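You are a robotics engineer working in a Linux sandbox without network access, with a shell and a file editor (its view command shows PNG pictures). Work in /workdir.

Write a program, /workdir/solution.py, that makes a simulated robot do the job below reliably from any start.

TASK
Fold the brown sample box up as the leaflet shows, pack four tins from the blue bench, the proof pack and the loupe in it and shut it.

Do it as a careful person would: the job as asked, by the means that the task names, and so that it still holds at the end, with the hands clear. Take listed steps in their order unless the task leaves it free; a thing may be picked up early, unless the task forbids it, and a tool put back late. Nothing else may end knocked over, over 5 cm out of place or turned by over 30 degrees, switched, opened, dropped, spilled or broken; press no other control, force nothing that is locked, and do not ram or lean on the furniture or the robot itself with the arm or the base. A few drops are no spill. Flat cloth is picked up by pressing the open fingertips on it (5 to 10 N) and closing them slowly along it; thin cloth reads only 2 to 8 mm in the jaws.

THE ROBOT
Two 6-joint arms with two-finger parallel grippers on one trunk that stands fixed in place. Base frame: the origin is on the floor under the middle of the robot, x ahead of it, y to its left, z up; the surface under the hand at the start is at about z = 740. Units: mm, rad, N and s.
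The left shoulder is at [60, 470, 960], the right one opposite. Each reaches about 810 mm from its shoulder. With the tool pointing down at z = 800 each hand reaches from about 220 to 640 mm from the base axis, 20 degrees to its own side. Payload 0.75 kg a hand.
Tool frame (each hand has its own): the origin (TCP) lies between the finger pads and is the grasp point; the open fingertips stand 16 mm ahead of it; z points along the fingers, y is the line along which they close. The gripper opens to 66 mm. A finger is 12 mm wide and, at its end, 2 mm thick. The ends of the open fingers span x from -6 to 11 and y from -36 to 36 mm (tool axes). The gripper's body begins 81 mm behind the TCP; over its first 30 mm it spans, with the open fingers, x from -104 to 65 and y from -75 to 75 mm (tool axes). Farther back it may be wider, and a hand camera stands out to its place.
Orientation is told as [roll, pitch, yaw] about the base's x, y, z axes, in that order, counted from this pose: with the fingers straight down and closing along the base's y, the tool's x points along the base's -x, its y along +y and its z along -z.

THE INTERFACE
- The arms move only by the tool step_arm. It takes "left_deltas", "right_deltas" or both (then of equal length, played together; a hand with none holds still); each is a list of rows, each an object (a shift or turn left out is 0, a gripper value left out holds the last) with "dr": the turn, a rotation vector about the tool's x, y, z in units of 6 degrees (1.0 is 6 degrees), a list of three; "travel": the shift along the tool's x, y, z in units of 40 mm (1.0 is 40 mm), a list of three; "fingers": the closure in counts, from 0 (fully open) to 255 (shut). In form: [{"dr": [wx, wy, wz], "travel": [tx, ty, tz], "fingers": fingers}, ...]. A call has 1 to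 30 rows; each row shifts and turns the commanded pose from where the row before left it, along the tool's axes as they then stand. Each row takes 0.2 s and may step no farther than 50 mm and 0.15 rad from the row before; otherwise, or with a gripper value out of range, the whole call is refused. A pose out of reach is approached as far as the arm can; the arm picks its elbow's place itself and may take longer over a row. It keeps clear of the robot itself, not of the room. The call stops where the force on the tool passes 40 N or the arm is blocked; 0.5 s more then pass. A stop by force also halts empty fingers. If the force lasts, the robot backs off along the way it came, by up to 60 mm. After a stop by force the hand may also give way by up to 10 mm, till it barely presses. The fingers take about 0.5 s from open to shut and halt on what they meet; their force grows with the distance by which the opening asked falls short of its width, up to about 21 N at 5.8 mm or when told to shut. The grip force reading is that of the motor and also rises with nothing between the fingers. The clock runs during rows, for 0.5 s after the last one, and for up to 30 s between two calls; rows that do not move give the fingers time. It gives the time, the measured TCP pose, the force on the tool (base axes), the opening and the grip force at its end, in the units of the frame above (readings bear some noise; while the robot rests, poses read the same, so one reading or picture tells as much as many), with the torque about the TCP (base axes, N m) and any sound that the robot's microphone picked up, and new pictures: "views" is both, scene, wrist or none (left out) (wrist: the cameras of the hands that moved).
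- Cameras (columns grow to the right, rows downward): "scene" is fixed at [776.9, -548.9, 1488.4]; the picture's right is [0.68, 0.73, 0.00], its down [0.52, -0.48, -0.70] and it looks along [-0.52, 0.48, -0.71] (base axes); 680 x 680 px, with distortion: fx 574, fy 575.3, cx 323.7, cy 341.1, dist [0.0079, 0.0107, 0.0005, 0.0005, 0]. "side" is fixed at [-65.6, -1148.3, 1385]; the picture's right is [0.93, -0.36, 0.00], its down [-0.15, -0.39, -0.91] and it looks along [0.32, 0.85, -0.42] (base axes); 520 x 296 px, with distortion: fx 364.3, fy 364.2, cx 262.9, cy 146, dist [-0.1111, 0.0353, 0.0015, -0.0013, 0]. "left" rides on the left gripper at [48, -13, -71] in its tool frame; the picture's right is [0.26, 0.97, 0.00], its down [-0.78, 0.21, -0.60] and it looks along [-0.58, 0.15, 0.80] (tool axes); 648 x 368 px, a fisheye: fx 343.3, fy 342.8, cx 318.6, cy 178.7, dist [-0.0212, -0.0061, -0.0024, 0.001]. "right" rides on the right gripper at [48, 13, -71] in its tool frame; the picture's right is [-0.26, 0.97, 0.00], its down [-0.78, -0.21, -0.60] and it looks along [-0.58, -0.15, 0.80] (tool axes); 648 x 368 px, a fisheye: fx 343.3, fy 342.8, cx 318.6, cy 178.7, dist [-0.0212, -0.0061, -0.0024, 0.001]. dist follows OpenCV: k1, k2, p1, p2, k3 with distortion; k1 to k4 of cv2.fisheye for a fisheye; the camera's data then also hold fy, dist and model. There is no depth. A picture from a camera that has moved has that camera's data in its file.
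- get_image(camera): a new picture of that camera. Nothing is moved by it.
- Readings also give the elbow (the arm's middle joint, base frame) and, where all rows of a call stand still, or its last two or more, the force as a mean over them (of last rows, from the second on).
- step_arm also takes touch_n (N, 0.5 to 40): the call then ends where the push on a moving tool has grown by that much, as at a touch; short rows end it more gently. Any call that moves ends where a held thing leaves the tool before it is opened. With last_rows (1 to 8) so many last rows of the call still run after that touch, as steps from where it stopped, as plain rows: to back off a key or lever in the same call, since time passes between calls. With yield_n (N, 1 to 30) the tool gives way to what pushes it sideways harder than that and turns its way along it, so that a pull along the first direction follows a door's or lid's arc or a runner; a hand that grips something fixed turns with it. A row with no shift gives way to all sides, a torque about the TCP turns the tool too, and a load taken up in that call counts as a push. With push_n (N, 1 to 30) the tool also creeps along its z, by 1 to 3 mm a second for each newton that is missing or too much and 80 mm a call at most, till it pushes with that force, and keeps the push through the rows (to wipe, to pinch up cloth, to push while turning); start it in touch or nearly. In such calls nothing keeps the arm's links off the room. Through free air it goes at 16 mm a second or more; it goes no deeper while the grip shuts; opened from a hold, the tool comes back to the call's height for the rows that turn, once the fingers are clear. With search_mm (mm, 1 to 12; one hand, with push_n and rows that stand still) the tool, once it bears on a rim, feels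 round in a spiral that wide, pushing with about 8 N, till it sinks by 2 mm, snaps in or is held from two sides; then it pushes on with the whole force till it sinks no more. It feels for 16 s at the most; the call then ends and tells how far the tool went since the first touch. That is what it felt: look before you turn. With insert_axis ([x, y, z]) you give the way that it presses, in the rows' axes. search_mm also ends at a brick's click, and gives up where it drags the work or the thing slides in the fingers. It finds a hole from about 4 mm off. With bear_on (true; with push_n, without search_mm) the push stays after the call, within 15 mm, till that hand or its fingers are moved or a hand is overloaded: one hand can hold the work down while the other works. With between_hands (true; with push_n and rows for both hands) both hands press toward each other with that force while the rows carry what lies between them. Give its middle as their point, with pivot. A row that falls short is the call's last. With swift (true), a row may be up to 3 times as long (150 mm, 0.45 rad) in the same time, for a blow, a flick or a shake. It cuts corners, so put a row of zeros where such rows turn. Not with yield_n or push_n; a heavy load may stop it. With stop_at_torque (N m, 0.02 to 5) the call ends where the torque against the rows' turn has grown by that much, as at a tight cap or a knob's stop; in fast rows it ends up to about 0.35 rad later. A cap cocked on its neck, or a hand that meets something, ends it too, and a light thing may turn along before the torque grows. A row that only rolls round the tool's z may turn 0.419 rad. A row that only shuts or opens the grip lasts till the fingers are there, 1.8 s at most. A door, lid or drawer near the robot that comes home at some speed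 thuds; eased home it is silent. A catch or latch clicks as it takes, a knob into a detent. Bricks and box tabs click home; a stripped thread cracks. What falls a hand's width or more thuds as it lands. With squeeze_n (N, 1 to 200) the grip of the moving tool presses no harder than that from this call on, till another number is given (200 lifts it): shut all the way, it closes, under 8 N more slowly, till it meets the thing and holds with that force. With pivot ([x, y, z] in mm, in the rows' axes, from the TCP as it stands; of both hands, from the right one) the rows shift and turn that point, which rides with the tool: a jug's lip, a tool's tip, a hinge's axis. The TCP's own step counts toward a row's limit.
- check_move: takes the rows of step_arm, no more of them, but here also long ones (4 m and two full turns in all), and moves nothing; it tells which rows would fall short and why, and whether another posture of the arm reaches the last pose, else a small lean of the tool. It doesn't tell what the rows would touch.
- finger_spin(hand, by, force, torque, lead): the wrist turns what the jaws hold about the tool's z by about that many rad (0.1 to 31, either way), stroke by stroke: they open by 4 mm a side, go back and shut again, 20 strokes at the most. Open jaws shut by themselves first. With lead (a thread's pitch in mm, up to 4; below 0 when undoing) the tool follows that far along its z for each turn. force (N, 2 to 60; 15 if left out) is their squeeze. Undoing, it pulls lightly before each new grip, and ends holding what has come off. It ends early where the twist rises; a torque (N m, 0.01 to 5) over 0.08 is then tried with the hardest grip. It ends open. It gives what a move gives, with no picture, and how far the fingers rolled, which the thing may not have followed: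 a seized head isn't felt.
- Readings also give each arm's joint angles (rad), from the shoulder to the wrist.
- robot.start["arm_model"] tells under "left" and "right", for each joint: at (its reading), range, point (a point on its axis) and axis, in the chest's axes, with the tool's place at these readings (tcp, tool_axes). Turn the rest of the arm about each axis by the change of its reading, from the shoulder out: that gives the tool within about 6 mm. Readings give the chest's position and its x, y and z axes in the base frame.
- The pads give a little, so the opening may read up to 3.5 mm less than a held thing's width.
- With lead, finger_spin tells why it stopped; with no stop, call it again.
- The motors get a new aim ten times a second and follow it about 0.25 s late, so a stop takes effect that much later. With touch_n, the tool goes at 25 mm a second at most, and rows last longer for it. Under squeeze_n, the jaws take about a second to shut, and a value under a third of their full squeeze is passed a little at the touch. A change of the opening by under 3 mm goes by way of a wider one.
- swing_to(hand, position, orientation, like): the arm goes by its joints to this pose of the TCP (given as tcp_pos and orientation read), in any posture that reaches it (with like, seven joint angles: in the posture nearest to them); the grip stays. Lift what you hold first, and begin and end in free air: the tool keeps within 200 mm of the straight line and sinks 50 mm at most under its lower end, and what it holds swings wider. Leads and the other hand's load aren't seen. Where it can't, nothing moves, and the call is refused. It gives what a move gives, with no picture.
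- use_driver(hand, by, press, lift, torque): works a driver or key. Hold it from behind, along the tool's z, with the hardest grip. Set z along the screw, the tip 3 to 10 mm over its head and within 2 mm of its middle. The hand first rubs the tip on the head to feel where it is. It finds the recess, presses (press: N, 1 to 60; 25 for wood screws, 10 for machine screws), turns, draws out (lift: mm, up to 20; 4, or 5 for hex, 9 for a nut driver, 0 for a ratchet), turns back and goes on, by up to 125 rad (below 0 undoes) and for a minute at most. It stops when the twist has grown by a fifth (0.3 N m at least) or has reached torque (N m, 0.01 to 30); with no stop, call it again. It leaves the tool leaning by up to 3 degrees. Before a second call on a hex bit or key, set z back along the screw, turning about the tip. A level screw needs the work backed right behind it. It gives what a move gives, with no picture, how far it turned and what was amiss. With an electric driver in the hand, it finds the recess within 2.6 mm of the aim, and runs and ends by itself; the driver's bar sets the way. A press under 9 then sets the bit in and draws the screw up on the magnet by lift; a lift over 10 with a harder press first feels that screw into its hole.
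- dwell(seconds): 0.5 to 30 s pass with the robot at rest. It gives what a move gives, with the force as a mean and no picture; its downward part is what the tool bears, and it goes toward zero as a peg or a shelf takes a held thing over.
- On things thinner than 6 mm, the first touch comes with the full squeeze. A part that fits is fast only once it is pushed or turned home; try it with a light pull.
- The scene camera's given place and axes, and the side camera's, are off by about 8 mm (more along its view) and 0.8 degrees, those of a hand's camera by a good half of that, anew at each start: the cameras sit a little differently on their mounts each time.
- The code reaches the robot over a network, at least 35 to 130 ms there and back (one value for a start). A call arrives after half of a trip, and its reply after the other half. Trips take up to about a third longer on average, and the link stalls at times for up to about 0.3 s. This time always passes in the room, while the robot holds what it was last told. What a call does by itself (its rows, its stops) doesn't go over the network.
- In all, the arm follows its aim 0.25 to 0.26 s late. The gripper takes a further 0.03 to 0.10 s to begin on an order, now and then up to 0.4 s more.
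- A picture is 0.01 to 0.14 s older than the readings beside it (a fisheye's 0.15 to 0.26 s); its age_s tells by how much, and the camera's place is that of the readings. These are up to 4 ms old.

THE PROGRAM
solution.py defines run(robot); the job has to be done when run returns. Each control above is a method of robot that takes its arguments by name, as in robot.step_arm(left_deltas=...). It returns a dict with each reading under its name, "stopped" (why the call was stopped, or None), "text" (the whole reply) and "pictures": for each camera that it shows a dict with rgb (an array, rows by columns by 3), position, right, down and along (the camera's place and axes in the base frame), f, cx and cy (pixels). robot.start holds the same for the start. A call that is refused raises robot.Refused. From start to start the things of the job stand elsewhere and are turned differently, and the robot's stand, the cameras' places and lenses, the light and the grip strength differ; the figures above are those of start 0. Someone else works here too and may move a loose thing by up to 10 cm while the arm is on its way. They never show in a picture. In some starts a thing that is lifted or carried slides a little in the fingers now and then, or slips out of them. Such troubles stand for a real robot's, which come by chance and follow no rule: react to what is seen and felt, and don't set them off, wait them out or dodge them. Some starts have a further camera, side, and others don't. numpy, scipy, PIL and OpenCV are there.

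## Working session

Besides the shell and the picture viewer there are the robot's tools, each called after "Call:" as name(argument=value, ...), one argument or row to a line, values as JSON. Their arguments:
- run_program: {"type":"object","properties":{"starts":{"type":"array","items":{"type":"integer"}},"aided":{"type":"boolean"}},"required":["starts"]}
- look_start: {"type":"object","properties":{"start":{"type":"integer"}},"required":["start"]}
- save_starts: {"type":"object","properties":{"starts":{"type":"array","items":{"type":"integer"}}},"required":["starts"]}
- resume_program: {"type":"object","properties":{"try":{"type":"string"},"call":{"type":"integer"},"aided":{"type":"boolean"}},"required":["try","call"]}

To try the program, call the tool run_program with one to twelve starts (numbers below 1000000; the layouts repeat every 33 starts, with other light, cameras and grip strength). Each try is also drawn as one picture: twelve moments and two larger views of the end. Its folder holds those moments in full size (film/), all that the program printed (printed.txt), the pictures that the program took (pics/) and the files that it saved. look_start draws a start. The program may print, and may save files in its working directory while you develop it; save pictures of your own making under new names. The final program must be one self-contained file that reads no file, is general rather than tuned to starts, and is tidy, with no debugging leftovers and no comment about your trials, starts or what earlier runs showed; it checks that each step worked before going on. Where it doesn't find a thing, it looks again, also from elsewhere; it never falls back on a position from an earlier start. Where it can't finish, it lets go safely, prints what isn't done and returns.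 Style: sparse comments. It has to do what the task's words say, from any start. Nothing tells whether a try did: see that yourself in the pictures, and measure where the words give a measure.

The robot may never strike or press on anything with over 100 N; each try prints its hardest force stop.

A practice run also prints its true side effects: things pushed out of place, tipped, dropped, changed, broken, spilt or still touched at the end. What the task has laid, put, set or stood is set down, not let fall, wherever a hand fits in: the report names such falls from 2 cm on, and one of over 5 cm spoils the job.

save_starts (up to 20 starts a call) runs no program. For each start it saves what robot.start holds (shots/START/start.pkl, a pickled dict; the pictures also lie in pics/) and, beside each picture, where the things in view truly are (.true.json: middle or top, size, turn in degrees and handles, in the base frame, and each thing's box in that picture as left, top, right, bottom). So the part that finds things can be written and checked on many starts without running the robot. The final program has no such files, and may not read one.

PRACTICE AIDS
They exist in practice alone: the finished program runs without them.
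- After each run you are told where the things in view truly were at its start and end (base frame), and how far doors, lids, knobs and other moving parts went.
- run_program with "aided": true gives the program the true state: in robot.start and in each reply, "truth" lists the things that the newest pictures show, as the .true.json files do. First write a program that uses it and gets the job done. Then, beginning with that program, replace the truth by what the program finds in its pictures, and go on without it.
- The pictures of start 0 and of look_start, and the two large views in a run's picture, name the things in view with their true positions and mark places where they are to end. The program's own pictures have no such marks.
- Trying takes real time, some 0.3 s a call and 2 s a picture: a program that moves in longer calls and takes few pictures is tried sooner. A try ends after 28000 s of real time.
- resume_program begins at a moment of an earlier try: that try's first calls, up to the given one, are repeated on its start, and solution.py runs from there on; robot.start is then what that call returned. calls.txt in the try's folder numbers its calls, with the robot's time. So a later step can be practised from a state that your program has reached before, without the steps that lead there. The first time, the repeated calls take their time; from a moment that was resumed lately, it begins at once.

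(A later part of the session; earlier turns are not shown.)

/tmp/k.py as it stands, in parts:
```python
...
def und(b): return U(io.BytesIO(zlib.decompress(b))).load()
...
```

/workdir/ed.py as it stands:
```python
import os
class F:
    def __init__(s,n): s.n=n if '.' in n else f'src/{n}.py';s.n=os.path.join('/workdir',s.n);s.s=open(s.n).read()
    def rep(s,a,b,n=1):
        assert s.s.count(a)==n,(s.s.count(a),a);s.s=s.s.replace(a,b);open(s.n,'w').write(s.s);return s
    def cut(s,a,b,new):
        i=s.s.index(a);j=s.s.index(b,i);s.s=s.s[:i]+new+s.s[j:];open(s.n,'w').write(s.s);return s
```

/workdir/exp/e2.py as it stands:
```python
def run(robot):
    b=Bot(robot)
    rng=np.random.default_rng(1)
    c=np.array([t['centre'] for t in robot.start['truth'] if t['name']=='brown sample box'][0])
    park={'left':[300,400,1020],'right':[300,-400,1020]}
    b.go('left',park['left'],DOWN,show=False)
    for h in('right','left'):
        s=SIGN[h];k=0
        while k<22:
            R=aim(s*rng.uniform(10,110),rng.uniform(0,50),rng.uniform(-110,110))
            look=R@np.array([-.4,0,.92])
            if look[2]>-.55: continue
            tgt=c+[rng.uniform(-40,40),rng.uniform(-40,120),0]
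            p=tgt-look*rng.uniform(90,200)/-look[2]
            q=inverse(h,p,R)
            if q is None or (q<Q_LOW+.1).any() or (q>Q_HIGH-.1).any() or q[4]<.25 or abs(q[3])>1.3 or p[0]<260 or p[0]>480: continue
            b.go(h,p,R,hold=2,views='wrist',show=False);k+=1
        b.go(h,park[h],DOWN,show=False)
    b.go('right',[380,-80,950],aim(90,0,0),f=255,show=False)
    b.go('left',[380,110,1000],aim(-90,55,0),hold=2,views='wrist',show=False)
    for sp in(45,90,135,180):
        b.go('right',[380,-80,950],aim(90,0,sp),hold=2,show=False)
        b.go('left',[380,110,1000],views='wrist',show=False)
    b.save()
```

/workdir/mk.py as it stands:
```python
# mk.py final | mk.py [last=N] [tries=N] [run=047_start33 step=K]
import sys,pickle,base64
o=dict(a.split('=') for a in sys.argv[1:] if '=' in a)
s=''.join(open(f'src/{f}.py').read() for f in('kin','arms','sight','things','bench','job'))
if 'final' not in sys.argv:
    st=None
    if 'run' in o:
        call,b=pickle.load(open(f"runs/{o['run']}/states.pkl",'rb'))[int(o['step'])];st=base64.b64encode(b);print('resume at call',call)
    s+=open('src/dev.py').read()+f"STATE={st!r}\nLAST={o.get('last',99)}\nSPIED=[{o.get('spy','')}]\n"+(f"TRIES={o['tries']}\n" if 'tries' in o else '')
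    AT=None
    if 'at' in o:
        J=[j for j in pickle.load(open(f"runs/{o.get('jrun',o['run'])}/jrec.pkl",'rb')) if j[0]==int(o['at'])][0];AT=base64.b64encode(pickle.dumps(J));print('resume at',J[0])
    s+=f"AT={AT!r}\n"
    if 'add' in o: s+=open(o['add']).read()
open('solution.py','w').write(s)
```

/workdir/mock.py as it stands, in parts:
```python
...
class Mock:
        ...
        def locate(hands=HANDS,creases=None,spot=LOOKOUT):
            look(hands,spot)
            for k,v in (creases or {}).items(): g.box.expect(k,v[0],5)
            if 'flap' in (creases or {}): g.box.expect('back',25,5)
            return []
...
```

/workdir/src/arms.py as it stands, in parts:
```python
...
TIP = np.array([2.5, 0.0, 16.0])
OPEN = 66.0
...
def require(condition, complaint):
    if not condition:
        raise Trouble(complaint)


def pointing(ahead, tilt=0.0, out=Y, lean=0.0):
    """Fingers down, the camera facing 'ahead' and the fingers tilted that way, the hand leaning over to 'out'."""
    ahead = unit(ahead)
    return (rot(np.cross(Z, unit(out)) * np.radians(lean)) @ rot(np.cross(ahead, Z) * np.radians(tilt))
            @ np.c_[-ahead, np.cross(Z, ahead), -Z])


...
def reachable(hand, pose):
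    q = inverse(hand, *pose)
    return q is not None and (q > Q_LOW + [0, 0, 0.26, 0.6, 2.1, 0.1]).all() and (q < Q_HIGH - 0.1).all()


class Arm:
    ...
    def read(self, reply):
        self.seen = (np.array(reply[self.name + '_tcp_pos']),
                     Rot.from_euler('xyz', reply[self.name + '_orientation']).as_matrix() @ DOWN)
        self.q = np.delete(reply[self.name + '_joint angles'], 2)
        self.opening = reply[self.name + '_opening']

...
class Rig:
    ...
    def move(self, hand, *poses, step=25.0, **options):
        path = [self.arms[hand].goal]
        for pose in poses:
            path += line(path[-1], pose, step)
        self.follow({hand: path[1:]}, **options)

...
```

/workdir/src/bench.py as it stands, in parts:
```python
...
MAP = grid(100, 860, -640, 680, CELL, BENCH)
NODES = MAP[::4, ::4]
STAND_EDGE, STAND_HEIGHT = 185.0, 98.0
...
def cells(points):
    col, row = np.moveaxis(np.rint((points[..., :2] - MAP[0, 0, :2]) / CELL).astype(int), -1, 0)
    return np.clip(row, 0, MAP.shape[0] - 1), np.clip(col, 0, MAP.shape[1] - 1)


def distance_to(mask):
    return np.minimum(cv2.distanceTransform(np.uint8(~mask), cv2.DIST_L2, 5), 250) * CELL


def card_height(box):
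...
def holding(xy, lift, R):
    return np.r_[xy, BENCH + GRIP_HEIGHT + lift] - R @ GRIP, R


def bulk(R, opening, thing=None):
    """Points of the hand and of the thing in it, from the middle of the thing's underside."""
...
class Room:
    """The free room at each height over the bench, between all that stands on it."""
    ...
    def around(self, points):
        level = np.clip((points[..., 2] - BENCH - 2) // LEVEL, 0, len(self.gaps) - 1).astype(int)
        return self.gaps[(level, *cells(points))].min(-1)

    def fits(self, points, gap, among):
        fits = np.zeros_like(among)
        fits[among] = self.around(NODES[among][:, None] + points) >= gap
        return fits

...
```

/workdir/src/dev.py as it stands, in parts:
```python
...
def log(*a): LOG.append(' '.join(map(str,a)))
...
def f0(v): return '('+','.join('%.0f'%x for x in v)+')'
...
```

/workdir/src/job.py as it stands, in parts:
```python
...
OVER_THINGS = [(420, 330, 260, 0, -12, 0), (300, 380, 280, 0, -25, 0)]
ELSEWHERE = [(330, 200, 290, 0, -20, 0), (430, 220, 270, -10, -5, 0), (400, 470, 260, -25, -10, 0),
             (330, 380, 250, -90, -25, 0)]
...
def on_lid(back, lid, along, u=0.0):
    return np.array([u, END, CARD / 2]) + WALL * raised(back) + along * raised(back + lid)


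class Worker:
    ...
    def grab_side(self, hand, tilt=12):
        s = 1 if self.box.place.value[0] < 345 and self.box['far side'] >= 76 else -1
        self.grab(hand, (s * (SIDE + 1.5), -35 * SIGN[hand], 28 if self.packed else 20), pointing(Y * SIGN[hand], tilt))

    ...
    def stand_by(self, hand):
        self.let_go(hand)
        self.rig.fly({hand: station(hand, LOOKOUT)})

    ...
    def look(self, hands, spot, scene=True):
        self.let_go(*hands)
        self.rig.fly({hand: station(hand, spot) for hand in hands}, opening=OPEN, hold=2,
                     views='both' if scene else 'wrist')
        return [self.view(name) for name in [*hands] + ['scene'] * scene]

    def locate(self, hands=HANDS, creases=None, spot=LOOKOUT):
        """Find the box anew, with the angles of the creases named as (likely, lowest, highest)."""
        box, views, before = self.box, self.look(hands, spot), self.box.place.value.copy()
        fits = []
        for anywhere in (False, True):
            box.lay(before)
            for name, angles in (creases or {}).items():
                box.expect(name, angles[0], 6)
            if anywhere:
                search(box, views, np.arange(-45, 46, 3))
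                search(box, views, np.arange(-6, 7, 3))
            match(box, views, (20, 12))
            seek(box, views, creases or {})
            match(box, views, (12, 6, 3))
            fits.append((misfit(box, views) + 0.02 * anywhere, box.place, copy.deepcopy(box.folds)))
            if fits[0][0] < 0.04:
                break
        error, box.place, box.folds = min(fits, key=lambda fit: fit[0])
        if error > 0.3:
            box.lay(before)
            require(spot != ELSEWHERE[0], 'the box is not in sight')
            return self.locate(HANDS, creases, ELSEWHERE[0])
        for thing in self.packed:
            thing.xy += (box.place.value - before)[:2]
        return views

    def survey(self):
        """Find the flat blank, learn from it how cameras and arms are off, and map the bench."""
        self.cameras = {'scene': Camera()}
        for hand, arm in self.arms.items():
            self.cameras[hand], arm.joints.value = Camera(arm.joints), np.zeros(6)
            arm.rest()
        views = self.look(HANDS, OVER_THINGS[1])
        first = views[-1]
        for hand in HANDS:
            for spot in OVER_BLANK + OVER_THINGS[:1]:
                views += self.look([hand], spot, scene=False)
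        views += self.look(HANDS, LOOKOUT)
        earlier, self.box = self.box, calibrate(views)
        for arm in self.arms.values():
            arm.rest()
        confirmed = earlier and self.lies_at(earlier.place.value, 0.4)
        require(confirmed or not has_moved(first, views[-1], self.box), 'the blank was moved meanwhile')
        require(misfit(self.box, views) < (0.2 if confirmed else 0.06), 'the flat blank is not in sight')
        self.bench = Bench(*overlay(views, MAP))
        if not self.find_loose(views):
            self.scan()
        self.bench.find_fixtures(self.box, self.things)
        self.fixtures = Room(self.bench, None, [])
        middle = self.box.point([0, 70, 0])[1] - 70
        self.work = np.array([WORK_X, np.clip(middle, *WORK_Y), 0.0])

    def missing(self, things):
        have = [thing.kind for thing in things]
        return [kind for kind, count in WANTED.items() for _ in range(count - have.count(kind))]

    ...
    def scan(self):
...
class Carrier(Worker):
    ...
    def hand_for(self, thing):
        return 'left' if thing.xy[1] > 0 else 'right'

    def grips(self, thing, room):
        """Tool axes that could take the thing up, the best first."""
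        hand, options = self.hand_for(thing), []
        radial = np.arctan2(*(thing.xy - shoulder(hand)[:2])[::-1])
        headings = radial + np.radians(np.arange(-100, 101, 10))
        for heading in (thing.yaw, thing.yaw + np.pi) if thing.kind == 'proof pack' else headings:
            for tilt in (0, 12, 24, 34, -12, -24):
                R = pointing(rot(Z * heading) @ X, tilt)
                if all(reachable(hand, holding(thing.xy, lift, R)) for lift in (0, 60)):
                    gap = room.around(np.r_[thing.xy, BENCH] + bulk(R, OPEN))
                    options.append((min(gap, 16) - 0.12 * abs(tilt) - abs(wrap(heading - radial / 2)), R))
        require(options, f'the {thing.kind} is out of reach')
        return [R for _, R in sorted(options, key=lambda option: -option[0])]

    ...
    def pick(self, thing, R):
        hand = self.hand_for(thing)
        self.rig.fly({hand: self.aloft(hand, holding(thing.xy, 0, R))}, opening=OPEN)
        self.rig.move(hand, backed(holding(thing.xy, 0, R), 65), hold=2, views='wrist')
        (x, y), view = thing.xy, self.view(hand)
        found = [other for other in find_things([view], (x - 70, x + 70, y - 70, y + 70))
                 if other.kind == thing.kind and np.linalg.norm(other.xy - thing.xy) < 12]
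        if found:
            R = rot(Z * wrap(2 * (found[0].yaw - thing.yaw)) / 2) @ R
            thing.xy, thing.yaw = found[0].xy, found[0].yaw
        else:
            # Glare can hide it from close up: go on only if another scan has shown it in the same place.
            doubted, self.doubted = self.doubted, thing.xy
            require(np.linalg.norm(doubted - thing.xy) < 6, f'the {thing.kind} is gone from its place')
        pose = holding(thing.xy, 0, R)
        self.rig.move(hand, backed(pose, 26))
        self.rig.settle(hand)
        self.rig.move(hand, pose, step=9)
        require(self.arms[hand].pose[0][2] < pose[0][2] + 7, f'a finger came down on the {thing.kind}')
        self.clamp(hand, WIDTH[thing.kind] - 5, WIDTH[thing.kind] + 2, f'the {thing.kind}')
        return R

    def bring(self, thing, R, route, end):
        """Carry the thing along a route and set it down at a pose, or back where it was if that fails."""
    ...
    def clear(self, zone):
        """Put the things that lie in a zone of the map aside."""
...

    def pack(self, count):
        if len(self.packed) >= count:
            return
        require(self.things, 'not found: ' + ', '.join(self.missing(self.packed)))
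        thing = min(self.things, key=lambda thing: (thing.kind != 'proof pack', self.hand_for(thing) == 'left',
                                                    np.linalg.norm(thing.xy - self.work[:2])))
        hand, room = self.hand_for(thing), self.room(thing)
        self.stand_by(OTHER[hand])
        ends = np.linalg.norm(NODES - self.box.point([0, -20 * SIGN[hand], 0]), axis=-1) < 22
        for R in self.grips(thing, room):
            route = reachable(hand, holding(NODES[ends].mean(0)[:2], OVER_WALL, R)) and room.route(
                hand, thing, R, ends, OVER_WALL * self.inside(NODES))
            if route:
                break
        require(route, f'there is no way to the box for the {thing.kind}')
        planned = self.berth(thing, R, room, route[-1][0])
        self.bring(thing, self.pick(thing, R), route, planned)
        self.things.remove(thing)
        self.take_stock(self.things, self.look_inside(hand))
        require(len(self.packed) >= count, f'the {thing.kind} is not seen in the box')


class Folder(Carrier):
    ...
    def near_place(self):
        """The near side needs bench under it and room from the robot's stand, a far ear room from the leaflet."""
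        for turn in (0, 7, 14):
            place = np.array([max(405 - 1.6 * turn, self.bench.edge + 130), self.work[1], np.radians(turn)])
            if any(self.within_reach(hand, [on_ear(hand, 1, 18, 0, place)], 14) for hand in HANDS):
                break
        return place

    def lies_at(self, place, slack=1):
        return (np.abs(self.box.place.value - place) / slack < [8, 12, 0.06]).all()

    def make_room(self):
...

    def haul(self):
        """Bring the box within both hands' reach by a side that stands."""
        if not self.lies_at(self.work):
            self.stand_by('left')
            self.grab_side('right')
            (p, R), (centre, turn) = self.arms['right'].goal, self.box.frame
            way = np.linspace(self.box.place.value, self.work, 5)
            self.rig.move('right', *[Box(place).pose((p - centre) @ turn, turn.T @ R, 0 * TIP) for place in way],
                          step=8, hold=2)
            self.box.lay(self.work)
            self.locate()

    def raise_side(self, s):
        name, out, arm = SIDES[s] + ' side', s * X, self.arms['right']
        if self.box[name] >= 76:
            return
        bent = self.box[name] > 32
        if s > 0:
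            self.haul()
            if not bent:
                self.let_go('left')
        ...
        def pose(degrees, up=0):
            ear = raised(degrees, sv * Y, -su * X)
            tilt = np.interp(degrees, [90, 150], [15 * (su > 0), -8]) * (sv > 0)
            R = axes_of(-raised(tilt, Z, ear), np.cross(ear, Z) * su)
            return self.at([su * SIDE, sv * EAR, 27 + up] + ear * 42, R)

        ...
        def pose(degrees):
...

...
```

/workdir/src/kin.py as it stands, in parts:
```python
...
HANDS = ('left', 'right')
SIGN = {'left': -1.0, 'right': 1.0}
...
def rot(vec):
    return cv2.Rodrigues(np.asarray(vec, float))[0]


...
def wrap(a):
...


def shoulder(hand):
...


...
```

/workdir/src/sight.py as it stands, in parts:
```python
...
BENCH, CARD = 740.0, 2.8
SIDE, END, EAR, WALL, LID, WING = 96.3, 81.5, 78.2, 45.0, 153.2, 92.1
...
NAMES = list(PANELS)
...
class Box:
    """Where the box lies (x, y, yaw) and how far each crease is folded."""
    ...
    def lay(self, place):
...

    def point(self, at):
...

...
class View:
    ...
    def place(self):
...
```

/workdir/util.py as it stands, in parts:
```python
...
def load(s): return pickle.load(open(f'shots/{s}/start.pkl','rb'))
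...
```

```bash
cd /workdir; grep -n "max(z - 4, 9)" src/job.py; cat exp/rec.py - > /tmp/k.py <<'E'
d='runs/079_start297'
S=pickle.load(open(d+'/states.pkl','rb'));st=und(S[18][1])[2]
g=Folder.__new__(Folder);vars(g).update(st)
print(g.box.place.value,[(n,round(g.box[n])) for n in NAMES])
g.bench.height[MAP[...,0]>STAND_EDGE]=0
room=Room(g.bench,g.box,[])
def best(xy):
    hand='left';out=(-1,0,0)
    radial=np.arctan2(*(xy-shoulder(hand)[:2])[::-1])
    for h in radial+np.radians(np.arange(-100,101,20)):
        for tilt in (0,12,24,34,-12,-24):
            R=pointing(rot(Z*h)@X,tilt)
            gap=float(room.around(np.r_[xy,BENCH]+bulk(R,OPEN)))
            if gap>out[0] and all(reachable(hand,holding(xy,l,R)) for l in (0,60)): out=(gap,h,tilt)
    return out[0]
us=range(-110,200,30)
print('    ',*['%4d'%u for u in us])
for v in range(330,80,-25):
    print('%4d'%v,*['%4d'%best(g.box.point([u,v,0])[:2]) for u in us])
E
time python3 /tmp/k.py
```

```text
674:            self.jaws('right', [(-72, max(z - 4, 9), 0, 11)], step=2.5)
[ 3.66710518e+02 -9.43407564e+00  2.47002237e-02] [('base', 0), ('front', 91), ('top', 90), ('inner', 90), ('back', 26), ('lid', 0), ('flap', 78), ('far side', 90), ('far front ear', 90), ('far back ear', 90), ('far wing', 79), ('near side', 90), ('near front ear', 90), ('near back ear', 87), ('near wing', 79)]
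     -110  -80  -50  -20   10   40   70  100  130  160  190
 330   24   34   50   64   62   60   60   69   79   88  109
 305   12   24   34   36   38   38   36   47   58   69   92
 280    0   14    7   10   12   12   14   29   35   55   79
 255    0    0    0    0    0    0    2   10   16   43   62
 230    0    0    0    0    0    0    0    0   10   29   50
 205    0    0    0    0    0    0    0    0   11   25   41
 180    0    0    0    0    0    0    0    0   10   17   30
 155    0    0    0    0    0    0    0    0   12   12   28
 130    0    0    0    0    0    0    0    0    6   14   24
 105    0    0    0    0    0    0    0    0    8   17   26
real	0m2.969s
user	0m2.892s
sys	0m0.147s
```

```bash
cd /workdir && cat > /tmp/e.py <<'E'
from ed import F
j=F('job')
j.cut("    def haul(self):","    def raise_side(self","")
j.rep('''    def survey(self):
''','''    def haul(self, goal=None):
        """Bring the box to a goal, or within both hands' reach, by a side that stands."""
        goal = self.work if goal is None else goal
        if not self.lies_at(goal):
            self.stand_by('left')
            self.grab_side('right')
            (p, R), (centre, turn) = self.arms['right'].goal, self.box.frame
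            way = np.linspace(self.box.place.value, goal, 5)
            self.rig.move('right', *[Box(place).pose((p - centre) @ turn, turn.T @ R, 0 * TIP) for place in way],
                          step=8, hold=2)
            self.box.lay(goal)
            self.shift_packed(way[0])
            self.locate()

    def survey(self):
''')
j.rep('''        for thing in self.packed:
            thing.xy += (self.box.place.value - before)[:2]
        return views
''','''        self.shift_packed(before)
        return views

    def shift_packed(self, before):
        for thing in self.packed:
            thing.xy += (self.box.place.value - before)[:2]

    def lies_at(self, place, slack=1):
        return (np.abs(self.box.place.value - place) / slack < [8, 12, 0.06]).all()
''')
j.rep('''        return place

    def lies_at(self, place, slack=1):
        return (np.abs(self.box.place.value - place) / slack < [8, 12, 0.06]).all()
''','''        return place
''')
j.rep('''                    options.append((min(gap, 16) - 0.12 * abs(tilt) - abs(wrap(heading - radial / 2)), R))''',
'''                    ease = min(gap, 16) - 10 * (gap < 3) - 0.12 * abs(tilt) - abs(wrap(heading - radial / 2))
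                    options.append((ease, R))''')
j.rep('''            require(np.linalg.norm(doubted - thing.xy) < 6, f'the {thing.kind} is gone from its place')''',
'''            require(np.linalg.norm(doubted - thing.xy) < 6 and not self.bench.height[cells(thing.xy)],
                    f'the {thing.kind} is gone from its place')''')
j.rep('''    def pack(self, count):
        if len(self.packed) >= count:
            return
        require(self.things, 'not found: ' + ', '.join(self.missing(self.packed)))
        thing = min(self.things, key=lambda thing: (thing.kind != 'proof pack', self.hand_for(thing) == 'left',
                                                    np.linalg.norm(thing.xy - self.work[:2])))
''','''    def hidden(self, thing):
        """Whether it is only faintly seen, or lies where the raised lid keeps the hand from it."""
        centre, turn = self.box.frame
        u, v = (thing.xy - centre[:2]) @ turn[:2, :2]
        return thing.score < 0.45 or abs(u) < 135 and END < v < on_lid(self.box['back'], self.box['lid'], LID)[1] + 25

    def uncover(self):
        """Draw the box aside, look where its lid was and put what lies there in the open."""
        room, aside, home = Room(self.bench, None, self.things), self.work, copy.copy(self.box)
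        home.lay(self.work)
        for place in np.linspace(self.work, self.work - 200 * Y, 11):
            front = Box(place).point(np.linspace([-SIDE, -END, 0], [SIDE, -END, 0], 21))
            if room.around(front) < 15 or self.bench.inland[cells(front[10])] < 10:
                break
            aside = place
        self.haul(aside)
        self.scan()
        self.clear(distance_to(card_height(home) > 0) < 35)
        self.haul()

    def pack(self, count):
        if len(self.packed) >= count:
            return
        if all(map(self.hidden, self.things)) or not self.lies_at(self.work, 4):
            self.uncover()
        require(self.things, 'not found: ' + ', '.join(self.missing(self.packed)))
        thing = min(self.things, key=lambda it: (self.hidden(it), it.kind != 'proof pack', self.hand_for(it) == 'left',
                                                 np.linalg.norm(it.xy - self.work[:2])))
''')
E
PYTHONPATH=. python3 /tmp/e.py; cat exp/rec.py - > /tmp/k.py <<'E'
for s in (-1,1):
  for tilt in (12,0,25):
    print(s,tilt,[int(reachable('right',Box([368,y,0]).pose((s*(SIDE+1.5),-35*SIGN['right'],z),pointing(Y*SIGN['right'],tilt)))) for z in (28,80,116) for y in (0,-50,-100,-150,-180,-210)])
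print([int(reachable('right',Box([368,y,0]).pose((0,-EAR,z),pointing(X)))) for z in (28,80,116) for y in (0,-50,-100,-150,-180,-210)])
E
python3 /tmp/k.py; cat mock.py | head -80; cat all.sh
```

```text
-1 12 [1, 1, 1, 1, 1, 1, 1, 1, 1, 1, 1, 1, 1, 1, 1, 1, 1, 1]
-1 0 [1, 1, 1, 1, 1, 1, 1, 1, 1, 1, 1, 1, 1, 1, 1, 1, 1, 1]
-1 25 [1, 1, 1, 1, 1, 1, 1, 1, 1, 1, 1, 1, 1, 1, 1, 1, 1, 1]
1 12 [1, 1, 1, 1, 1, 1, 1, 1, 1, 1, 1, 1, 1, 1, 1, 1, 1, 1]
1 0 [0, 1, 1, 1, 1, 1, 0, 1, 1, 1, 1, 1, 0, 1, 1, 1, 1, 1]
1 25 [1, 1, 1, 1, 1, 1, 1, 1, 1, 1, 1, 1, 1, 1, 1, 1, 1, 1]
[1, 1, 1, 1, 1, 1, 1, 1, 1, 1, 1, 1, 1, 1, 1, 1, 1, 1]
# kinematic dry run of the dev build: python3 mock.py start...   (perception replaced by truth)
import sys,pickle,numpy as np,util,traceback,time
from scipy.spatial.transform import Rotation as Rot
from scipy.spatial.distance import cdist
S={'__name__':'sol'};exec(compile(open(__import__('os').environ.get('SOL','solution.py')).read(),'solution.py','exec'),S);globals().update({k:v for k,v in S.items() if k[0]!='_'})
src=open('exp/off.py').read();exec(src[src.index('REF='):src.index('def draw')])
class Mock:
    class Refused(Exception):pass
    def __init__(s,n):
        s.n=n;s.start=util.load(n);s.r=dict(s.start);s.aim={h:Arm(h,s.start).aim for h in HANDS};s.stat={};s.trail=[]
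    def attach(s,g,G):
        s.g=g;T=util.truth(s.n);s.room=None
        def look(hands,spot,scene=True):
            for h in hands: g.let_go(h)
            g.rig.fly({h:station(h,spot) for h in hands},opening=66,hold=2);return []
        g.look=look;G['require']=lambda c,t:require(c or t in('the wall does not stand','the finger has missed it'),t)
        def survey():
            look(HANDS,OVER_THINGS[1])
            for h in HANDS:
                for sp in OVER_BLANK+OVER_THINGS[:1]: look([h],sp)
            look(HANDS,LOOKOUT)
            g.box=Box(boxpose(T)+JIT*np.random.RandomState(s.n+int(JIT*100)).uniform(-1,1,3)*[1,1,.004]);g.things=[Thing(t['name'],t['centre'][:2],np.radians(t['yaw'])) for t in T if t['name'] in WANTED]
            d=pickle.load(open('shots/benches.pkl','rb'))[s.n];g.bench=Bench.__new__(Bench);vars(g.bench).update(d);H=g.bench.height;H[:,100:]=np.roll(H,-int(SH/2),1)[:,100:]*(np.arange(H.shape[1])[100:]<H.shape[1]-10);g.fixtures=Room(g.bench,None,[])
            s.packed=[];g.work=np.array([WORK_X,np.clip(g.box.point([0,70,0])[1]-70,*WORK_Y),0.])+OFF
        g.survey=survey
        def locate(hands=HANDS,creases=None,spot=LOOKOUT):
            look(hands,spot)
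            for k,v in (creases or {}).items(): g.box.expect(k,v[0],5)
            if 'flap' in (creases or {}): g.box.expect('back',25,5)
            return []
        g.locate=locate
        g.view=lambda h:None;G['find_things']=lambda V,b,**k:list(s.packed) if k else [t for t in g.things]
        s.packed=[];bring=g.bring
        def bring2(t,R,route,end):
            bring(t,R,route,end);xy=(end[0]+end[1]@GRIP)[:2]
            if g.inside(xy): s.packed.append(Thing(t.kind,xy,np.arctan2(end[1][1,1],end[1][0,1])+np.pi/2))
            s.trail.append('%s%s>%s n%d h%d t%.0f'%(t.kind[0],f0(t.xy),f0(xy-g.work[:2]*g.inside(xy)),len(route),max(r[1] for r in route),np.degrees(np.arccos(-R[2,2]))))
        g.bring=bring2;eh=g.ear_hold
        def eh2(*a):
            r=eh(*a);s.trail.append(str(r[1].args[:3])+f0(r[2][-1]*[1,1,57.3]));return r
        g.ear_hold=eh2
    def note(s,k,v):
        step=[l for l in LOG if l.startswith('STEP')][-1].split()[1];d=s.stat.setdefault(k,{});d[step]=min(d.get(step,1e9),v)
        if v<dict(reach=12,q5=12,lim=6,stand=15,hands=22)[k]: log('  LOW',k,'%.0f'%v,getattr(s,'who','') if k=='hands' else '')
    def step_arm(s,**k):
        r=dict(s.r);r['stopped']=None;n=max(len(k.get(h+'_deltas',[])) for h in HANDS);r['time_s']+=n*.2+.6
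        for i in range(n):
            P={}
            for h in HANDS:
                if h+'_deltas' in k:
                    row=k[h+'_deltas'][i];p,R=s.aim[h];t=np.array(row['travel'])*40;d=np.array(row['dr'])*np.radians(6)
                    assert np.linalg.norm(t)<=50 and np.linalg.norm(d)<=.15
                    s.aim[h]=(p+R@t,R@rot(d))
                    if 'fingers' in row:
                        w=66*(1-row['fingers']/255);f=sys._getframe()
                        while f and w<1:
                            if f.f_code.co_name=='pinch_ear': w=38
                            if f.f_code.co_name=='roll_inner_wall': w=8;r['heard']='click click'
                            if f.f_code.co_name=='clamp': w=f.f_locals['thinnest']+1
                            f=f.f_back
                        r[h+'_opening']=w
                    q=inverse(h,*s.aim[h],near=np.delete(r[h+'_joint angles'],2))
                    s.note('reach',605.9-np.linalg.norm(s.aim[h][0]-s.aim[h][1][:,2]*PALM-shoulder(h)));s.note('q5',np.degrees(q[4]));s.note('lim',np.degrees(np.minimum(q-Q_LOW,Q_HIGH-q).min()))
                    q=q+SAG*gravity(h,q);p,R=chain(h,q)[:2]
                    r[h+'_tcp_pos']=p;r[h+'_orientation']=Rot.from_matrix(R@DOWN).as_euler('xyz');r[h+'_joint angles']=np.insert(q,2,0)
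                pts=np.r_[hand_points(r[h+'_opening']),[(x,y,z) for x in(-30,30) for y in(-30,30) for z in(-140,-170,-200,-230)]]
                P[h]=W=s.aim[h][0]+pts@s.aim[h][1].T
                s.note('stand',np.maximum(W[:,0]-180,np.maximum(W[:,2]-833,773-W[:,2])).min())
            D=cdist(*P.values());i,j=np.unravel_index(D.argmin(),D.shape);s.who=f0(pts[i])+f0(pts[j])+f0(P['left'][i]-P['right'][j]);s.note('hands',D.min())
        s.r=r;return r
    def swing_to(s,**k): return s.r
    def dwell(s,seconds): s.r=dict(s.r);s.r['time_s']+=seconds;return s.r
JIT=float(([a[4:] for a in sys.argv if a.startswith('jit=')]+[0])[0])
SH=float(([a[3:] for a in sys.argv if a.startswith('sh=')]+[0])[0])
OFF=np.array([float(x) for x in ([a[4:] for a in sys.argv if a.startswith('off=')]+['0,0,0'])[0].split(',')])
for n in [int(a) for a in sys.argv[1:] if a.isdigit()]:
    LOG.clear();m=Mock(n);t=time.time();print('##',n,end=' ');S['run'](m)
    print('  ','; '.join(m.trail),'%.0fs'%(time.time()-t))
    print('  ',' | '.join(k+' '+' '.join('%s:%.0f'%kv for kv in m.stat[k].items() if kv[1]<lim) for k,lim in dict(reach=20,q5=20,lim=10,stand=20,hands=30).items()))
    open('/tmp/mock.log','w').write('\n'.join(LOG))
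# sh all.sh [mock options]: dry run of all layouts
python3 mock.py $(seq 0 16) $@ > /tmp/m1 2>&1 & python3 mock.py $(seq 17 32) $@ > /tmp/m2 2>&1; wait
cat /tmp/m1 /tmp/m2 | sed 's/[tpl]([^;]*; //g' | tr '\n' ' ' | sed 's/##/\n/g; s/  */ /g' | cut -c1-200Traceback (most recent call last):
  File "/tmp/e.py", line 21, in <module>
    j.rep('''        for thing in self.packed:
    ~~~~~^^^^^^^^^^^^^^^^^^^^^^^^^^^^^^^^^^^^^
                thing.xy += (self.box.place.value - before)[:2]
                ^^^^^^^^^^^^^^^^^^^^^^^^^^^^^^^^^^^^^^^^^^^^^^^
    ...<9 lines>...
            return (np.abs(self.box.place.value - place) / slack < [8, 12, 0.06]).all()
            ^^^^^^^^^^^^^^^^^^^^^^^^^^^^^^^^^^^^^^^^^^^^^^^^^^^^^^^^^^^^^^^^^^^^^^^^^^^
    ''')
    ^^^^
  File "/workdir/ed.py", line 5, in rep
    assert s.s.count(a)==n,(s.s.count(a),a);s.s=s.s.replace(a,b);open(s.n,'w').write(s.s);return s
           ^^^^^^^^^^^^^^^
AssertionError: (0, '        for thing in self.packed:\n            thing.xy += (self.box.place.value - before)[:2]\n        return views\n')
```

```bash
cd /workdir && grep -n -B3 -A4 "self.box.place.value - before" src/job.py; grep -n "def haul\|def lies_at\|def uncover\|def hidden\|def covered\|shift_packed\|def survey" src/job.py; python3 mk.py final; diff final_v4.py solution.py
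```

```text
192:    def haul(self, goal=None):
203:            self.shift_packed(way[0])
206:    def survey(self):
423:    def lies_at(self, place, slack=1):
1143a1144,1157
>     def haul(self, goal=None):
>         """Bring the box to a goal, or within both hands' reach, by a side that stands."""
>         goal = self.work if goal is None else goal
>         if not self.lies_at(goal):
>             self.stand_by('left')
>             self.grab_side('right')
>             (p, R), (centre, turn) = self.arms['right'].goal, self.box.frame
>             way = np.linspace(self.box.place.value, goal, 5)
>             self.rig.move('right', *[Box(place).pose((p - centre) @ turn, turn.T @ R, 0 * TIP) for place in way],
>                           step=8, hold=2)
>             self.box.lay(goal)
>             self.shift_packed(way[0])
>             self.locate()
> 
1457,1468d1470
<     def haul(self):
<         """Bring the box within both hands' reach by a side that stands."""
<         if not self.lies_at(self.work):
<             self.stand_by('left')
<             self.grab_side('right')
<             (p, R), (centre, turn) = self.arms['right'].goal, self.box.frame
<             way = np.linspace(self.box.place.value, self.work, 5)
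<             self.rig.move('right', *[Box(place).pose((p - centre) @ turn, turn.T @ R, 0 * TIP) for place in way],
<                           step=8, hold=2)
<             self.box.lay(self.work)
<             self.locate()
< 
1581c1583,1585
<         self.locate(['right'], {'front': (35, 0, 96), 'top': (49, 0, 96)})
---
>         for side in SIDES.values():
>             self.box.expect(side + ' side', 68, 3)
>         self.locate(['right'], {'front': (35, 0, 48), 'top': (49, 0, 56)})
1595,1596c1599,1600
<         return [(-56, 48, -15, OPEN), (-60, 45, -15, OPEN), (-52, 43, -12, 48), (-46, 38, -9, 43), (-47, 26, -4, 38),
<                 (-53, 16, 0, 31)]
---
>         return [(-56, 48, -15, OPEN), (-60, 45, -15, OPEN), (-52, 43, -12, 48), (-46, 38, -9, 43), (-49, 29, -4, 36),
>                 (-55, 22, 0, 29)]
1612c1616
<         return [(-55, 26, -4, 32)]
---
>         return [(-55, 27, -4, 31)]
1615c1619
<         """Bring the inner wall down with one finger and pinch it against the front wall."""
---
>         """Bring the inner wall down with a fingertip that stays on its face, and pinch it against the front wall."""
1620c1624
<         for push in (5, 7, 10):
---
>         for v, z, push in ((-62, 17, 5), (-59, 12, 5), (-55, 9, 7), (-55, 9, 10)):
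1622c1626
<             self.jaws('right', keys + [(-55, 9, 0, 27)], step=3, hold=2)
---
>             self.jaws('right', keys + [(v, z, 0, v + 83)], step=3, hold=2)
1624c1628
<             self.jaws('right', [(-72, 9, 0, 11)], step=2.5)
---
>             self.jaws('right', [(-72, max(z - 4, 9), 0, 11)], step=2.5)
```

```bash
cd /workdir && sed -n '/def locate/,/def survey/p' src/job.py; grep -n "packed" src/job.py; sed -n '/def grips/,/def bring/p' src/job.py; sed -n '/def look_inside/,/^class Folder/p' src/job.py; sed -n '/def look_again/,/^def run/p' src/job.py
```

```text
    def locate(self, hands=HANDS, creases=None, spot=LOOKOUT):
        """Find the box anew, with the angles of the creases named as (likely, lowest, highest)."""
        box, views, before = self.box, self.look(hands, spot), self.box.place.value.copy()
        fits = []
        for anywhere in (False, True):
            box.lay(before)
            for name, angles in (creases or {}).items():
                box.expect(name, angles[0], 6)
            if anywhere:
                search(box, views, np.arange(-45, 46, 3))
                search(box, views, np.arange(-6, 7, 3))
            match(box, views, (20, 12))
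            seek(box, views, creases or {})
            match(box, views, (12, 6, 3))
            fits.append((misfit(box, views) + 0.02 * anywhere, box.place, copy.deepcopy(box.folds)))
            if fits[0][0] < 0.04:
                break
        error, box.place, box.folds = min(fits, key=lambda fit: fit[0])
        if error > 0.3:
            box.lay(before)
            require(spot != ELSEWHERE[0], 'the box is not in sight')
            return self.locate(HANDS, creases, ELSEWHERE[0])
        for thing in self.packed:
            thing.xy += (box.place.value - before)[:2]
        return views

    def haul(self, goal=None):
        """Bring the box to a goal, or within both hands' reach, by a side that stands."""
        goal = self.work if goal is None else goal
        if not self.lies_at(goal):
            self.stand_by('left')
            self.grab_side('right')
            (p, R), (centre, turn) = self.arms['right'].goal, self.box.frame
            way = np.linspace(self.box.place.value, goal, 5)
            self.rig.move('right', *[Box(place).pose((p - centre) @ turn, turn.T @ R, 0 * TIP) for place in way],
                          step=8, hold=2)
            self.box.lay(goal)
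            self.shift_packed(way[0])
            self.locate()

    def survey(self):
58:        self.things, self.packed, self.holds, self.turns = [], [], {}, list(HANDS)
118:        self.grab(hand, (s * (SIDE + 1.5), -35 * SIGN[hand], 28 if self.packed else 20), pointing(Y * SIGN[hand], tilt))
188:        for thing in self.packed:
203:            self.shift_packed(way[0])
240:    def take_stock(self, loose, packed):
243:        for thing in sorted(loose + packed, key=lambda thing: -thing.score):
246:        self.things, self.packed = ([thing for thing in kept if thing in group] for group in (loose, packed))
254:        return self.take_stock(loose, self.packed)
267:        return Room(self.bench, self.box, [thing for thing in self.things + self.packed if thing is not without])
386:        return seen + [Thing(thing.kind, thing.xy, thing.yaw, 0.48) for thing in self.packed
390:        if len(self.packed) >= count:
392:        require(self.things, 'not found: ' + ', '.join(self.missing(self.packed)))
408:        require(len(self.packed) >= count, f'the {thing.kind} is not seen in the box')
934:                self.packed = self.look_inside(self.turns[0])
961:        print('The box is folded, packed and shut.')
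    def grips(self, thing, room):
        """Tool axes that could take the thing up, the best first."""
        hand, options = self.hand_for(thing), []
        radial = np.arctan2(*(thing.xy - shoulder(hand)[:2])[::-1])
        headings = radial + np.radians(np.arange(-100, 101, 10))
        for heading in (thing.yaw, thing.yaw + np.pi) if thing.kind == 'proof pack' else headings:
            for tilt in (0, 12, 24, 34, -12, -24):
                R = pointing(rot(Z * heading) @ X, tilt)
                if all(reachable(hand, holding(thing.xy, lift, R)) for lift in (0, 60)):
                    gap = room.around(np.r_[thing.xy, BENCH] + bulk(R, OPEN))
                    options.append((min(gap, 16) - 0.12 * abs(tilt) - abs(wrap(heading - radial / 2)), R))
        require(options, f'the {thing.kind} is out of reach')
        return [R for _, R in sorted(options, key=lambda option: -option[0])]

    def aloft(self, hand, pose):
        p, R = backed(pose, 170)
        home = unit((shoulder(hand) - p) * [1, 1, 0])
        return next(((p + home * d, R) for d in range(0, 90, 15) if reachable(hand, (p + home * d, R))), (p, R))

    def pick(self, thing, R):
        hand = self.hand_for(thing)
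        self.rig.fly({hand: self.aloft(hand, holding(thing.xy, 0, R))}, opening=OPEN)
        self.rig.move(hand, backed(holding(thing.xy, 0, R), 65), hold=2, views='wrist')
        (x, y), view = thing.xy, self.view(hand)
        found = [other for other in find_things([view], (x - 70, x + 70, y - 70, y + 70))
                 if other.kind == thing.kind and np.linalg.norm(other.xy - thing.xy) < 12]
        if found:
            R = rot(Z * wrap(2 * (found[0].yaw - thing.yaw)) / 2) @ R
            thing.xy, thing.yaw = found[0].xy, found[0].yaw
        else:
            # Glare can hide it from close up: go on only if another scan has shown it in the same place.
            doubted, self.doubted = self.doubted, thing.xy
            require(np.linalg.norm(doubted - thing.xy) < 6, f'the {thing.kind} is gone from its place')
        pose = holding(thing.xy, 0, R)
        self.rig.move(hand, backed(pose, 26))
        self.rig.settle(hand)
        self.rig.move(hand, pose, step=9)
        require(self.arms[hand].pose[0][2] < pose[0][2] + 7, f'a finger came down on the {thing.kind}')
        self.clamp(hand, WIDTH[thing.kind] - 5, WIDTH[thing.kind] + 2, f'the {thing.kind}')
        return R

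    def bring(self, thing, R, route, end):
    def look_inside(self, hand):
        """What is seen in the box, and, as less sure, what was seen there before and is hidden now."""
        views = self.locate([hand], {'back': (self.box['back'], 0, 100)}, PEEK)
        x, y = self.box.place.value[:2]
        seen = [thing for thing in find_things(views, (x - 130, x + 130, y - 120, y + 120), floor=CARD)
                if self.inside(thing.xy) and thing.score > 0.5]
        return seen + [Thing(thing.kind, thing.xy, thing.yaw, 0.48) for thing in self.packed
                       if all(np.linalg.norm(thing.xy - other.xy) > 35 for other in seen)]

    def pack(self, count):
        if len(self.packed) >= count:
            return
        require(self.things, 'not found: ' + ', '.join(self.missing(self.packed)))
        thing = min(self.things, key=lambda thing: (thing.kind != 'proof pack', self.hand_for(thing) == 'left',
                                                    np.linalg.norm(thing.xy - self.work[:2])))
        hand, room = self.hand_for(thing), self.room(thing)
        self.stand_by(OTHER[hand])
        ends = np.linalg.norm(NODES - self.box.point([0, -20 * SIGN[hand], 0]), axis=-1) < 22
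        for R in self.grips(thing, room):
            route = reachable(hand, holding(NODES[ends].mean(0)[:2], OVER_WALL, R)) and room.route(
                hand, thing, R, ends, OVER_WALL * self.inside(NODES))
            if route:
                break
        require(route, f'there is no way to the box for the {thing.kind}')
        planned = self.berth(thing, R, room, route[-1][0])
        self.bring(thing, self.pick(thing, R), route, planned)
        self.things.remove(thing)
        self.take_stock(self.things, self.look_inside(hand))
        require(len(self.packed) >= count, f'the {thing.kind} is not seen in the box')


class Folder(Carrier):
    def look_again(self, creases):
        """After a mishap: the box with the creases that were being worked, or else the loose things."""
        self.retreat()
        if self.bench:
            self.locate(HANDS, {name: (self.box[name], 0, 96) for name in creases or ()})
        if creases is None:
            if self.box['front'] > 80:
                self.turns.reverse()
                self.packed = self.look_inside(self.turns[0])
            self.scan()

    def insist(self, what, step, creases):
        for attempt in range(TRIES):
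            try:
                if attempt:
                    self.look_again(creases)
                step()
                return True
            except (Trouble, ValueError, IndexError, cv2.error) as trouble:
                print(f'Attempt {attempt + 1} to {what} failed: {trouble}')
        return False


def run(robot):
```

```bash
cd /workdir && python3 - <<'E'
s=open('/tmp/e.py').read()
i=s.index("j.rep('''        for thing in self.packed:")
s="from ed import F\nj=F('job')\n"+s[i:].replace("thing.xy += (self.box.place.value - before)[:2]\n        return views","thing.xy += (box.place.value - before)[:2]\n        return views",1)
open('/tmp/e2.py','w').write(s)
E
PYTHONPATH=. python3 /tmp/e2.py && cat > exp/force.py <<'E'

pack0=Carrier.pack
def staged(self,count):
    if count==6 and not hasattr(self,'done_staging') and len(self.things)==1 and self.things[0].xy[1]>0:
        self.done_staging=1;t=self.things[0];rs=np.random.RandomState(int(t.xy[0]*7))
        goal=Box(self.work).point([rs.uniform(-70,110),rs.uniform(185,280),0]);log('  STAGE',f0(goal))
        self.haul(self.work-200*Y)
        room=self.room(t);ends=np.linalg.norm(NODES-goal,axis=-1)<12
        for R in self.grips(t,room):
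            route=room.route('left',t,R,room.fits(bulk(R,OPEN),8,ends))
            if route:
                R=self.pick(t,R);self.bring(t,R,route,holding(route[-1][0],-0.8,R))
                if type(self.rig.robot).__name__=='Mock': t.xy=route[-1][0]
                break
        self.haul();log('  STAGED (',bool(route))
    pack0(self,count)
Carrier.pack=staged
E
python3 - <<'E'
s=open('/workdir/mock.py').read()
if 'g.scan=' not in s:
    s=s.replace("        g.locate=locate\n","        g.locate=locate;g.scan=lambda:[look(HANDS,sp) for sp in OVER_THINGS+ELSEWHERE]\n");open('/workdir/mock.py','w').write(s)
E
python3 mk.py add=exp/force.py; awk 'length>120' src/job.py; time sh all.sh jit=6 | cut -c1-150
```

```text
 0 END OK 1233 s ('right', 1, 13)(371,-10,14); ('left', 1, 13)(383,-10,14); l(404,320)>(52,27) n30 h60 t12 14s reach 2:18 17:17 18:19 | q5 2:15 3:18 1
 1 END OK 1211 s ('left', 1, 35)(383,-10,14); ('left', 1, 13)(383,-10,14); l(300,320)>(52,27) n35 h60 t12 13s reach 17:15 | q5 2:15 3:18 11:18 | lim 2
 2 END OK 1203 s ('right', -1, 13)(405,-10,0); ('left', 1, 13)(405,-10,0); l(532,224)>(56,31) n14 h115 t12 13s reach 2:18 17:14 18:19 19:9 | q5 2:9 3:
 3 END OK 1149 s ('right', 1, 13)(405,-10,0); t(532,224)>(48,31) n14 h115 t12 12s reach 17:17 18:14 19:12 | q5 2:11 3:18 11:18 | lim 2:8 3:6 17:8 18:8
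 4 END OK 1232 s ('left', 1, 35)(405,-10,0); ('left', 1, 13)(405,-10,0); l(308,320)>(-52,27) n39 h60 t12 13s reach 2:18 17:18 18:15 19:15 | q5 2:9 3:1
 5 END OK 1129 s ('right', 1, 13)(405,4,0); t(364,328)>(56,27) n37 h60 t12 12s reach 15:13 19:18 | q5 2:10 3:18 11:19 | lim 2:9 3:7 15:7 | stand 2:17 
 6 END OK 1131 s ('left', 1, 13)(405,4,0); t(372,328)>(56,27) n36 h60 t12 12s reach 16:13 17:20 18:17 19:16 | q5 2:10 3:18 11:19 | lim 3:7 16:7 19:9 |
 7 END OK 1122 s ('left', 1, 13)(405,-10,0); l(404,320)>(52,27) n33 h60 t12 13s reach 17:18 18:14 19:16 | q5 2:9 3:18 11:18 | lim 2:8 3:6 17:8 18:8 19
 8 END OK 1117 s ('left', 1, 18)(426,4,0); l(348,328)>(52,27) n38 h60 t12 13s reach 2:19 15:13 17:17 18:18 19:16 | q5 2:12 3:18 11:19 19:17 | lim 2:6 
 9 END OK 1150 s ('right', 1, 13)(405,4,0); t(524,264)>(48,31) n16 h90 t12 12s reach 16:13 17:17 18:17 19:16 | q5 2:10 3:18 11:19 | lim 2:8 3:7 16:7 1
 10 END OK 1122 s ('left', 1, 13)(405,4,0); t(308,328)>(56,27) n40 h60 t12 12s reach 16:13 18:16 19:14 | q5 2:10 3:18 11:19 19:18 | lim 2:7 3:7 16:7 1
 11 END OK 1142 s ('left', 1, 13)(405,-10,0); t(340,320)>(56,27) n37 h60 t12 13s reach 1:7 2:10 17:12 18:17 | q5 2:9 3:18 11:18 19:17 | lim 1:10 2:8 3
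 12 END OK 1185 s ('left', 1, 13)(408,4,0); t(436,328)>(56,27) n32 h60 t12 13s reach 1:14 15:11 16:13 17:16 18:17 19:16 | q5 2:10 3:18 11:19 | lim 1:7
 13 END OK 1224 s ('left', -1, 13)(405,-10,0); ('right', 1, 13)(405,-10,0); t(372,320)>(56,27) n36 h60 t12 13s reach 17:19 18:12 | q5 2:11 3:18 11:18 
 14 END OK 1156 s ('right', 1, 18)(405,-10,0); t(324,320)>(-56,27) n39 h60 t12 12s reach 17:17 18:18 19:19 | q5 2:11 3:18 11:18 19:17 | lim 2:8 3:6 17
 15 END OK 1150 s ('left', 1, 13)(405,-10,0); l(412,320)>(52,27) n33 h60 t12 12s reach 16:18 17:15 18:18 19:16 | q5 2:9 3:18 11:18 | lim 2:8 3:6 16:10
 16 END OK 1122 s ('right', 1, 13)(405,-10,0); t(372,320)>(56,27) n36 h60 t12 11s reach 17:11 18:15 | q5 2:11 3:18 11:18 | lim 2:9 3:6 17:7 18:8 19:9 
 17 END OK 1173 s ('right', 1, 13)(405,-10,0); l(380,320)>(52,27) n35 h60 t12 13s reach 1:20 17:16 18:14 19:15 | q5 2:11 3:18 11:18 | lim 1:9 2:5 3:6 
 18 END OK 1224 s ('left', 1, 26)(405,-10,0); ('left', 1, 13)(405,-10,0); t(532,224)>(48,31) n14 h115 t12 13s reach 1:18 2:18 17:16 18:16 19:12 | q5 2
 19 END OK 1147 s ('right', 1, 13)(405,4,0); t(332,328)>(56,27) n34 h60 t12 13s reach 15:13 | q5 2:10 3:18 11:19 19:20 | lim 2:9 3:7 15:7 | stand 2:17
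 20 END OK 1184 s ('right', 1, 26)(405,-10,0); ('left', 1, 13)(405,-10,0); l(524,248)>(-48,35) n16 h90 t12 13s reach 2:18 17:17 18:14 19:16 | q5 2:9 3
 21 END OK 1140 s ('right', 1, 18)(430,-10,0); t(444,320)>(48,31) n23 h60 t12 13s reach 17:18 18:17 19:13 | q5 2:13 3:18 11:18 | lim 2:7 3:6 17:8 18:8
 22 END OK 1175 s ('right', 1, 13)(405,-10,0); t(532,184)>(-48,35) n13 h60 t12 15s reach 1:20 17:16 18:17 19:12 | q5 2:11 3:18 11:18 | lim 1:9 2:6 3:6
 23 END OK 1151 s ('right', 1, 13)(405,-10,0); t(532,192)>(48,31) n12 h90 t12 15s reach 17:15 18:14 19:7 | q5 2:11 3:18 11:18 | lim 3:6 17:8 18:8 19:7
 24 END OK 1103 s ('left', 1, 13)(405,-10,0); t(372,320)>(56,27) n36 h60 t12 14s reach 17:17 18:17 | q5 2:9 3:18 11:18 | lim 2:7 3:6 17:8 18:8 19:9 | 
 25 END OK 1126 s ('right', 1, 13)(405,-10,0); t(532,192)>(56,31) n14 h60 t24 11s reach 17:15 18:18 19:19 | q5 2:11 3:18 11:18 | lim 3:6 17:8 18:8 19:
 26 END OK 1200 s ('left', 1, 26)(430,-10,0); ('right', 1, 18)(430,-10,0); t(444,320)>(48,31) n23 h60 t12 12s reach 2:19 14:15 17:14 18:18 19:13 | q5 
 27 END OK 1190 s ('left', 1, 18)(428,4,0); l(404,328)>(-52,27) n34 h60 t12 14s reach 17:17 18:18 19:16 | q5 2:12 3:18 11:19 | lim 2:8 3:7 15:7 17:8 1
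 28 END OK 1218 s ('right', 1, 35)(430,4,0); ('left', 1, 18)(430,4,0); l(532,200)>(56,31) n12 h90 t12 12s reach 2:16 16:13 17:14 18:16 19:6 | q5 2:13 
 29 END OK 1171 s ('right', 1, 13)(405,-10,0); t(316,320)>(56,27) n39 h60 t12 13s reach 18:17 19:16 | q5 2:11 3:18 11:18 19:16 | lim 2:10 3:6 17:8 18:
 30 END OK 1187 s ('left', -1, 26)(394,-10,0); ('left', 1, 13)(394,-10,7); t(524,248)>(56,27) n18 h60 t24 11s reach 17:18 18:15 19:12 | q5 2:12 3:18 1
 31 END OK 1127 s ('left', 1, 13)(394,-10,7); t(428,320)>(48,31) n25 h90 t12 13s reach 15:17 17:12 18:19 19:13 | q5 2:12 3:18 11:18 | lim 3:6 | stand 
 32 END OK 1146 s ('left', 1, 13)(405,4,0); t(348,328)>(56,27) n38 h60 t12 13s reach 16:13 17:17 18:18 19:16 | q5 2:10 3:18 11:19 | lim 2:5 3:7 16:6 1
real	3m31.649s
user	6m51.721s
sys	0m4.602s
```

```bash
cd /workdir; python3 mk.py add=exp/force.py
```

```text
(no output)
```

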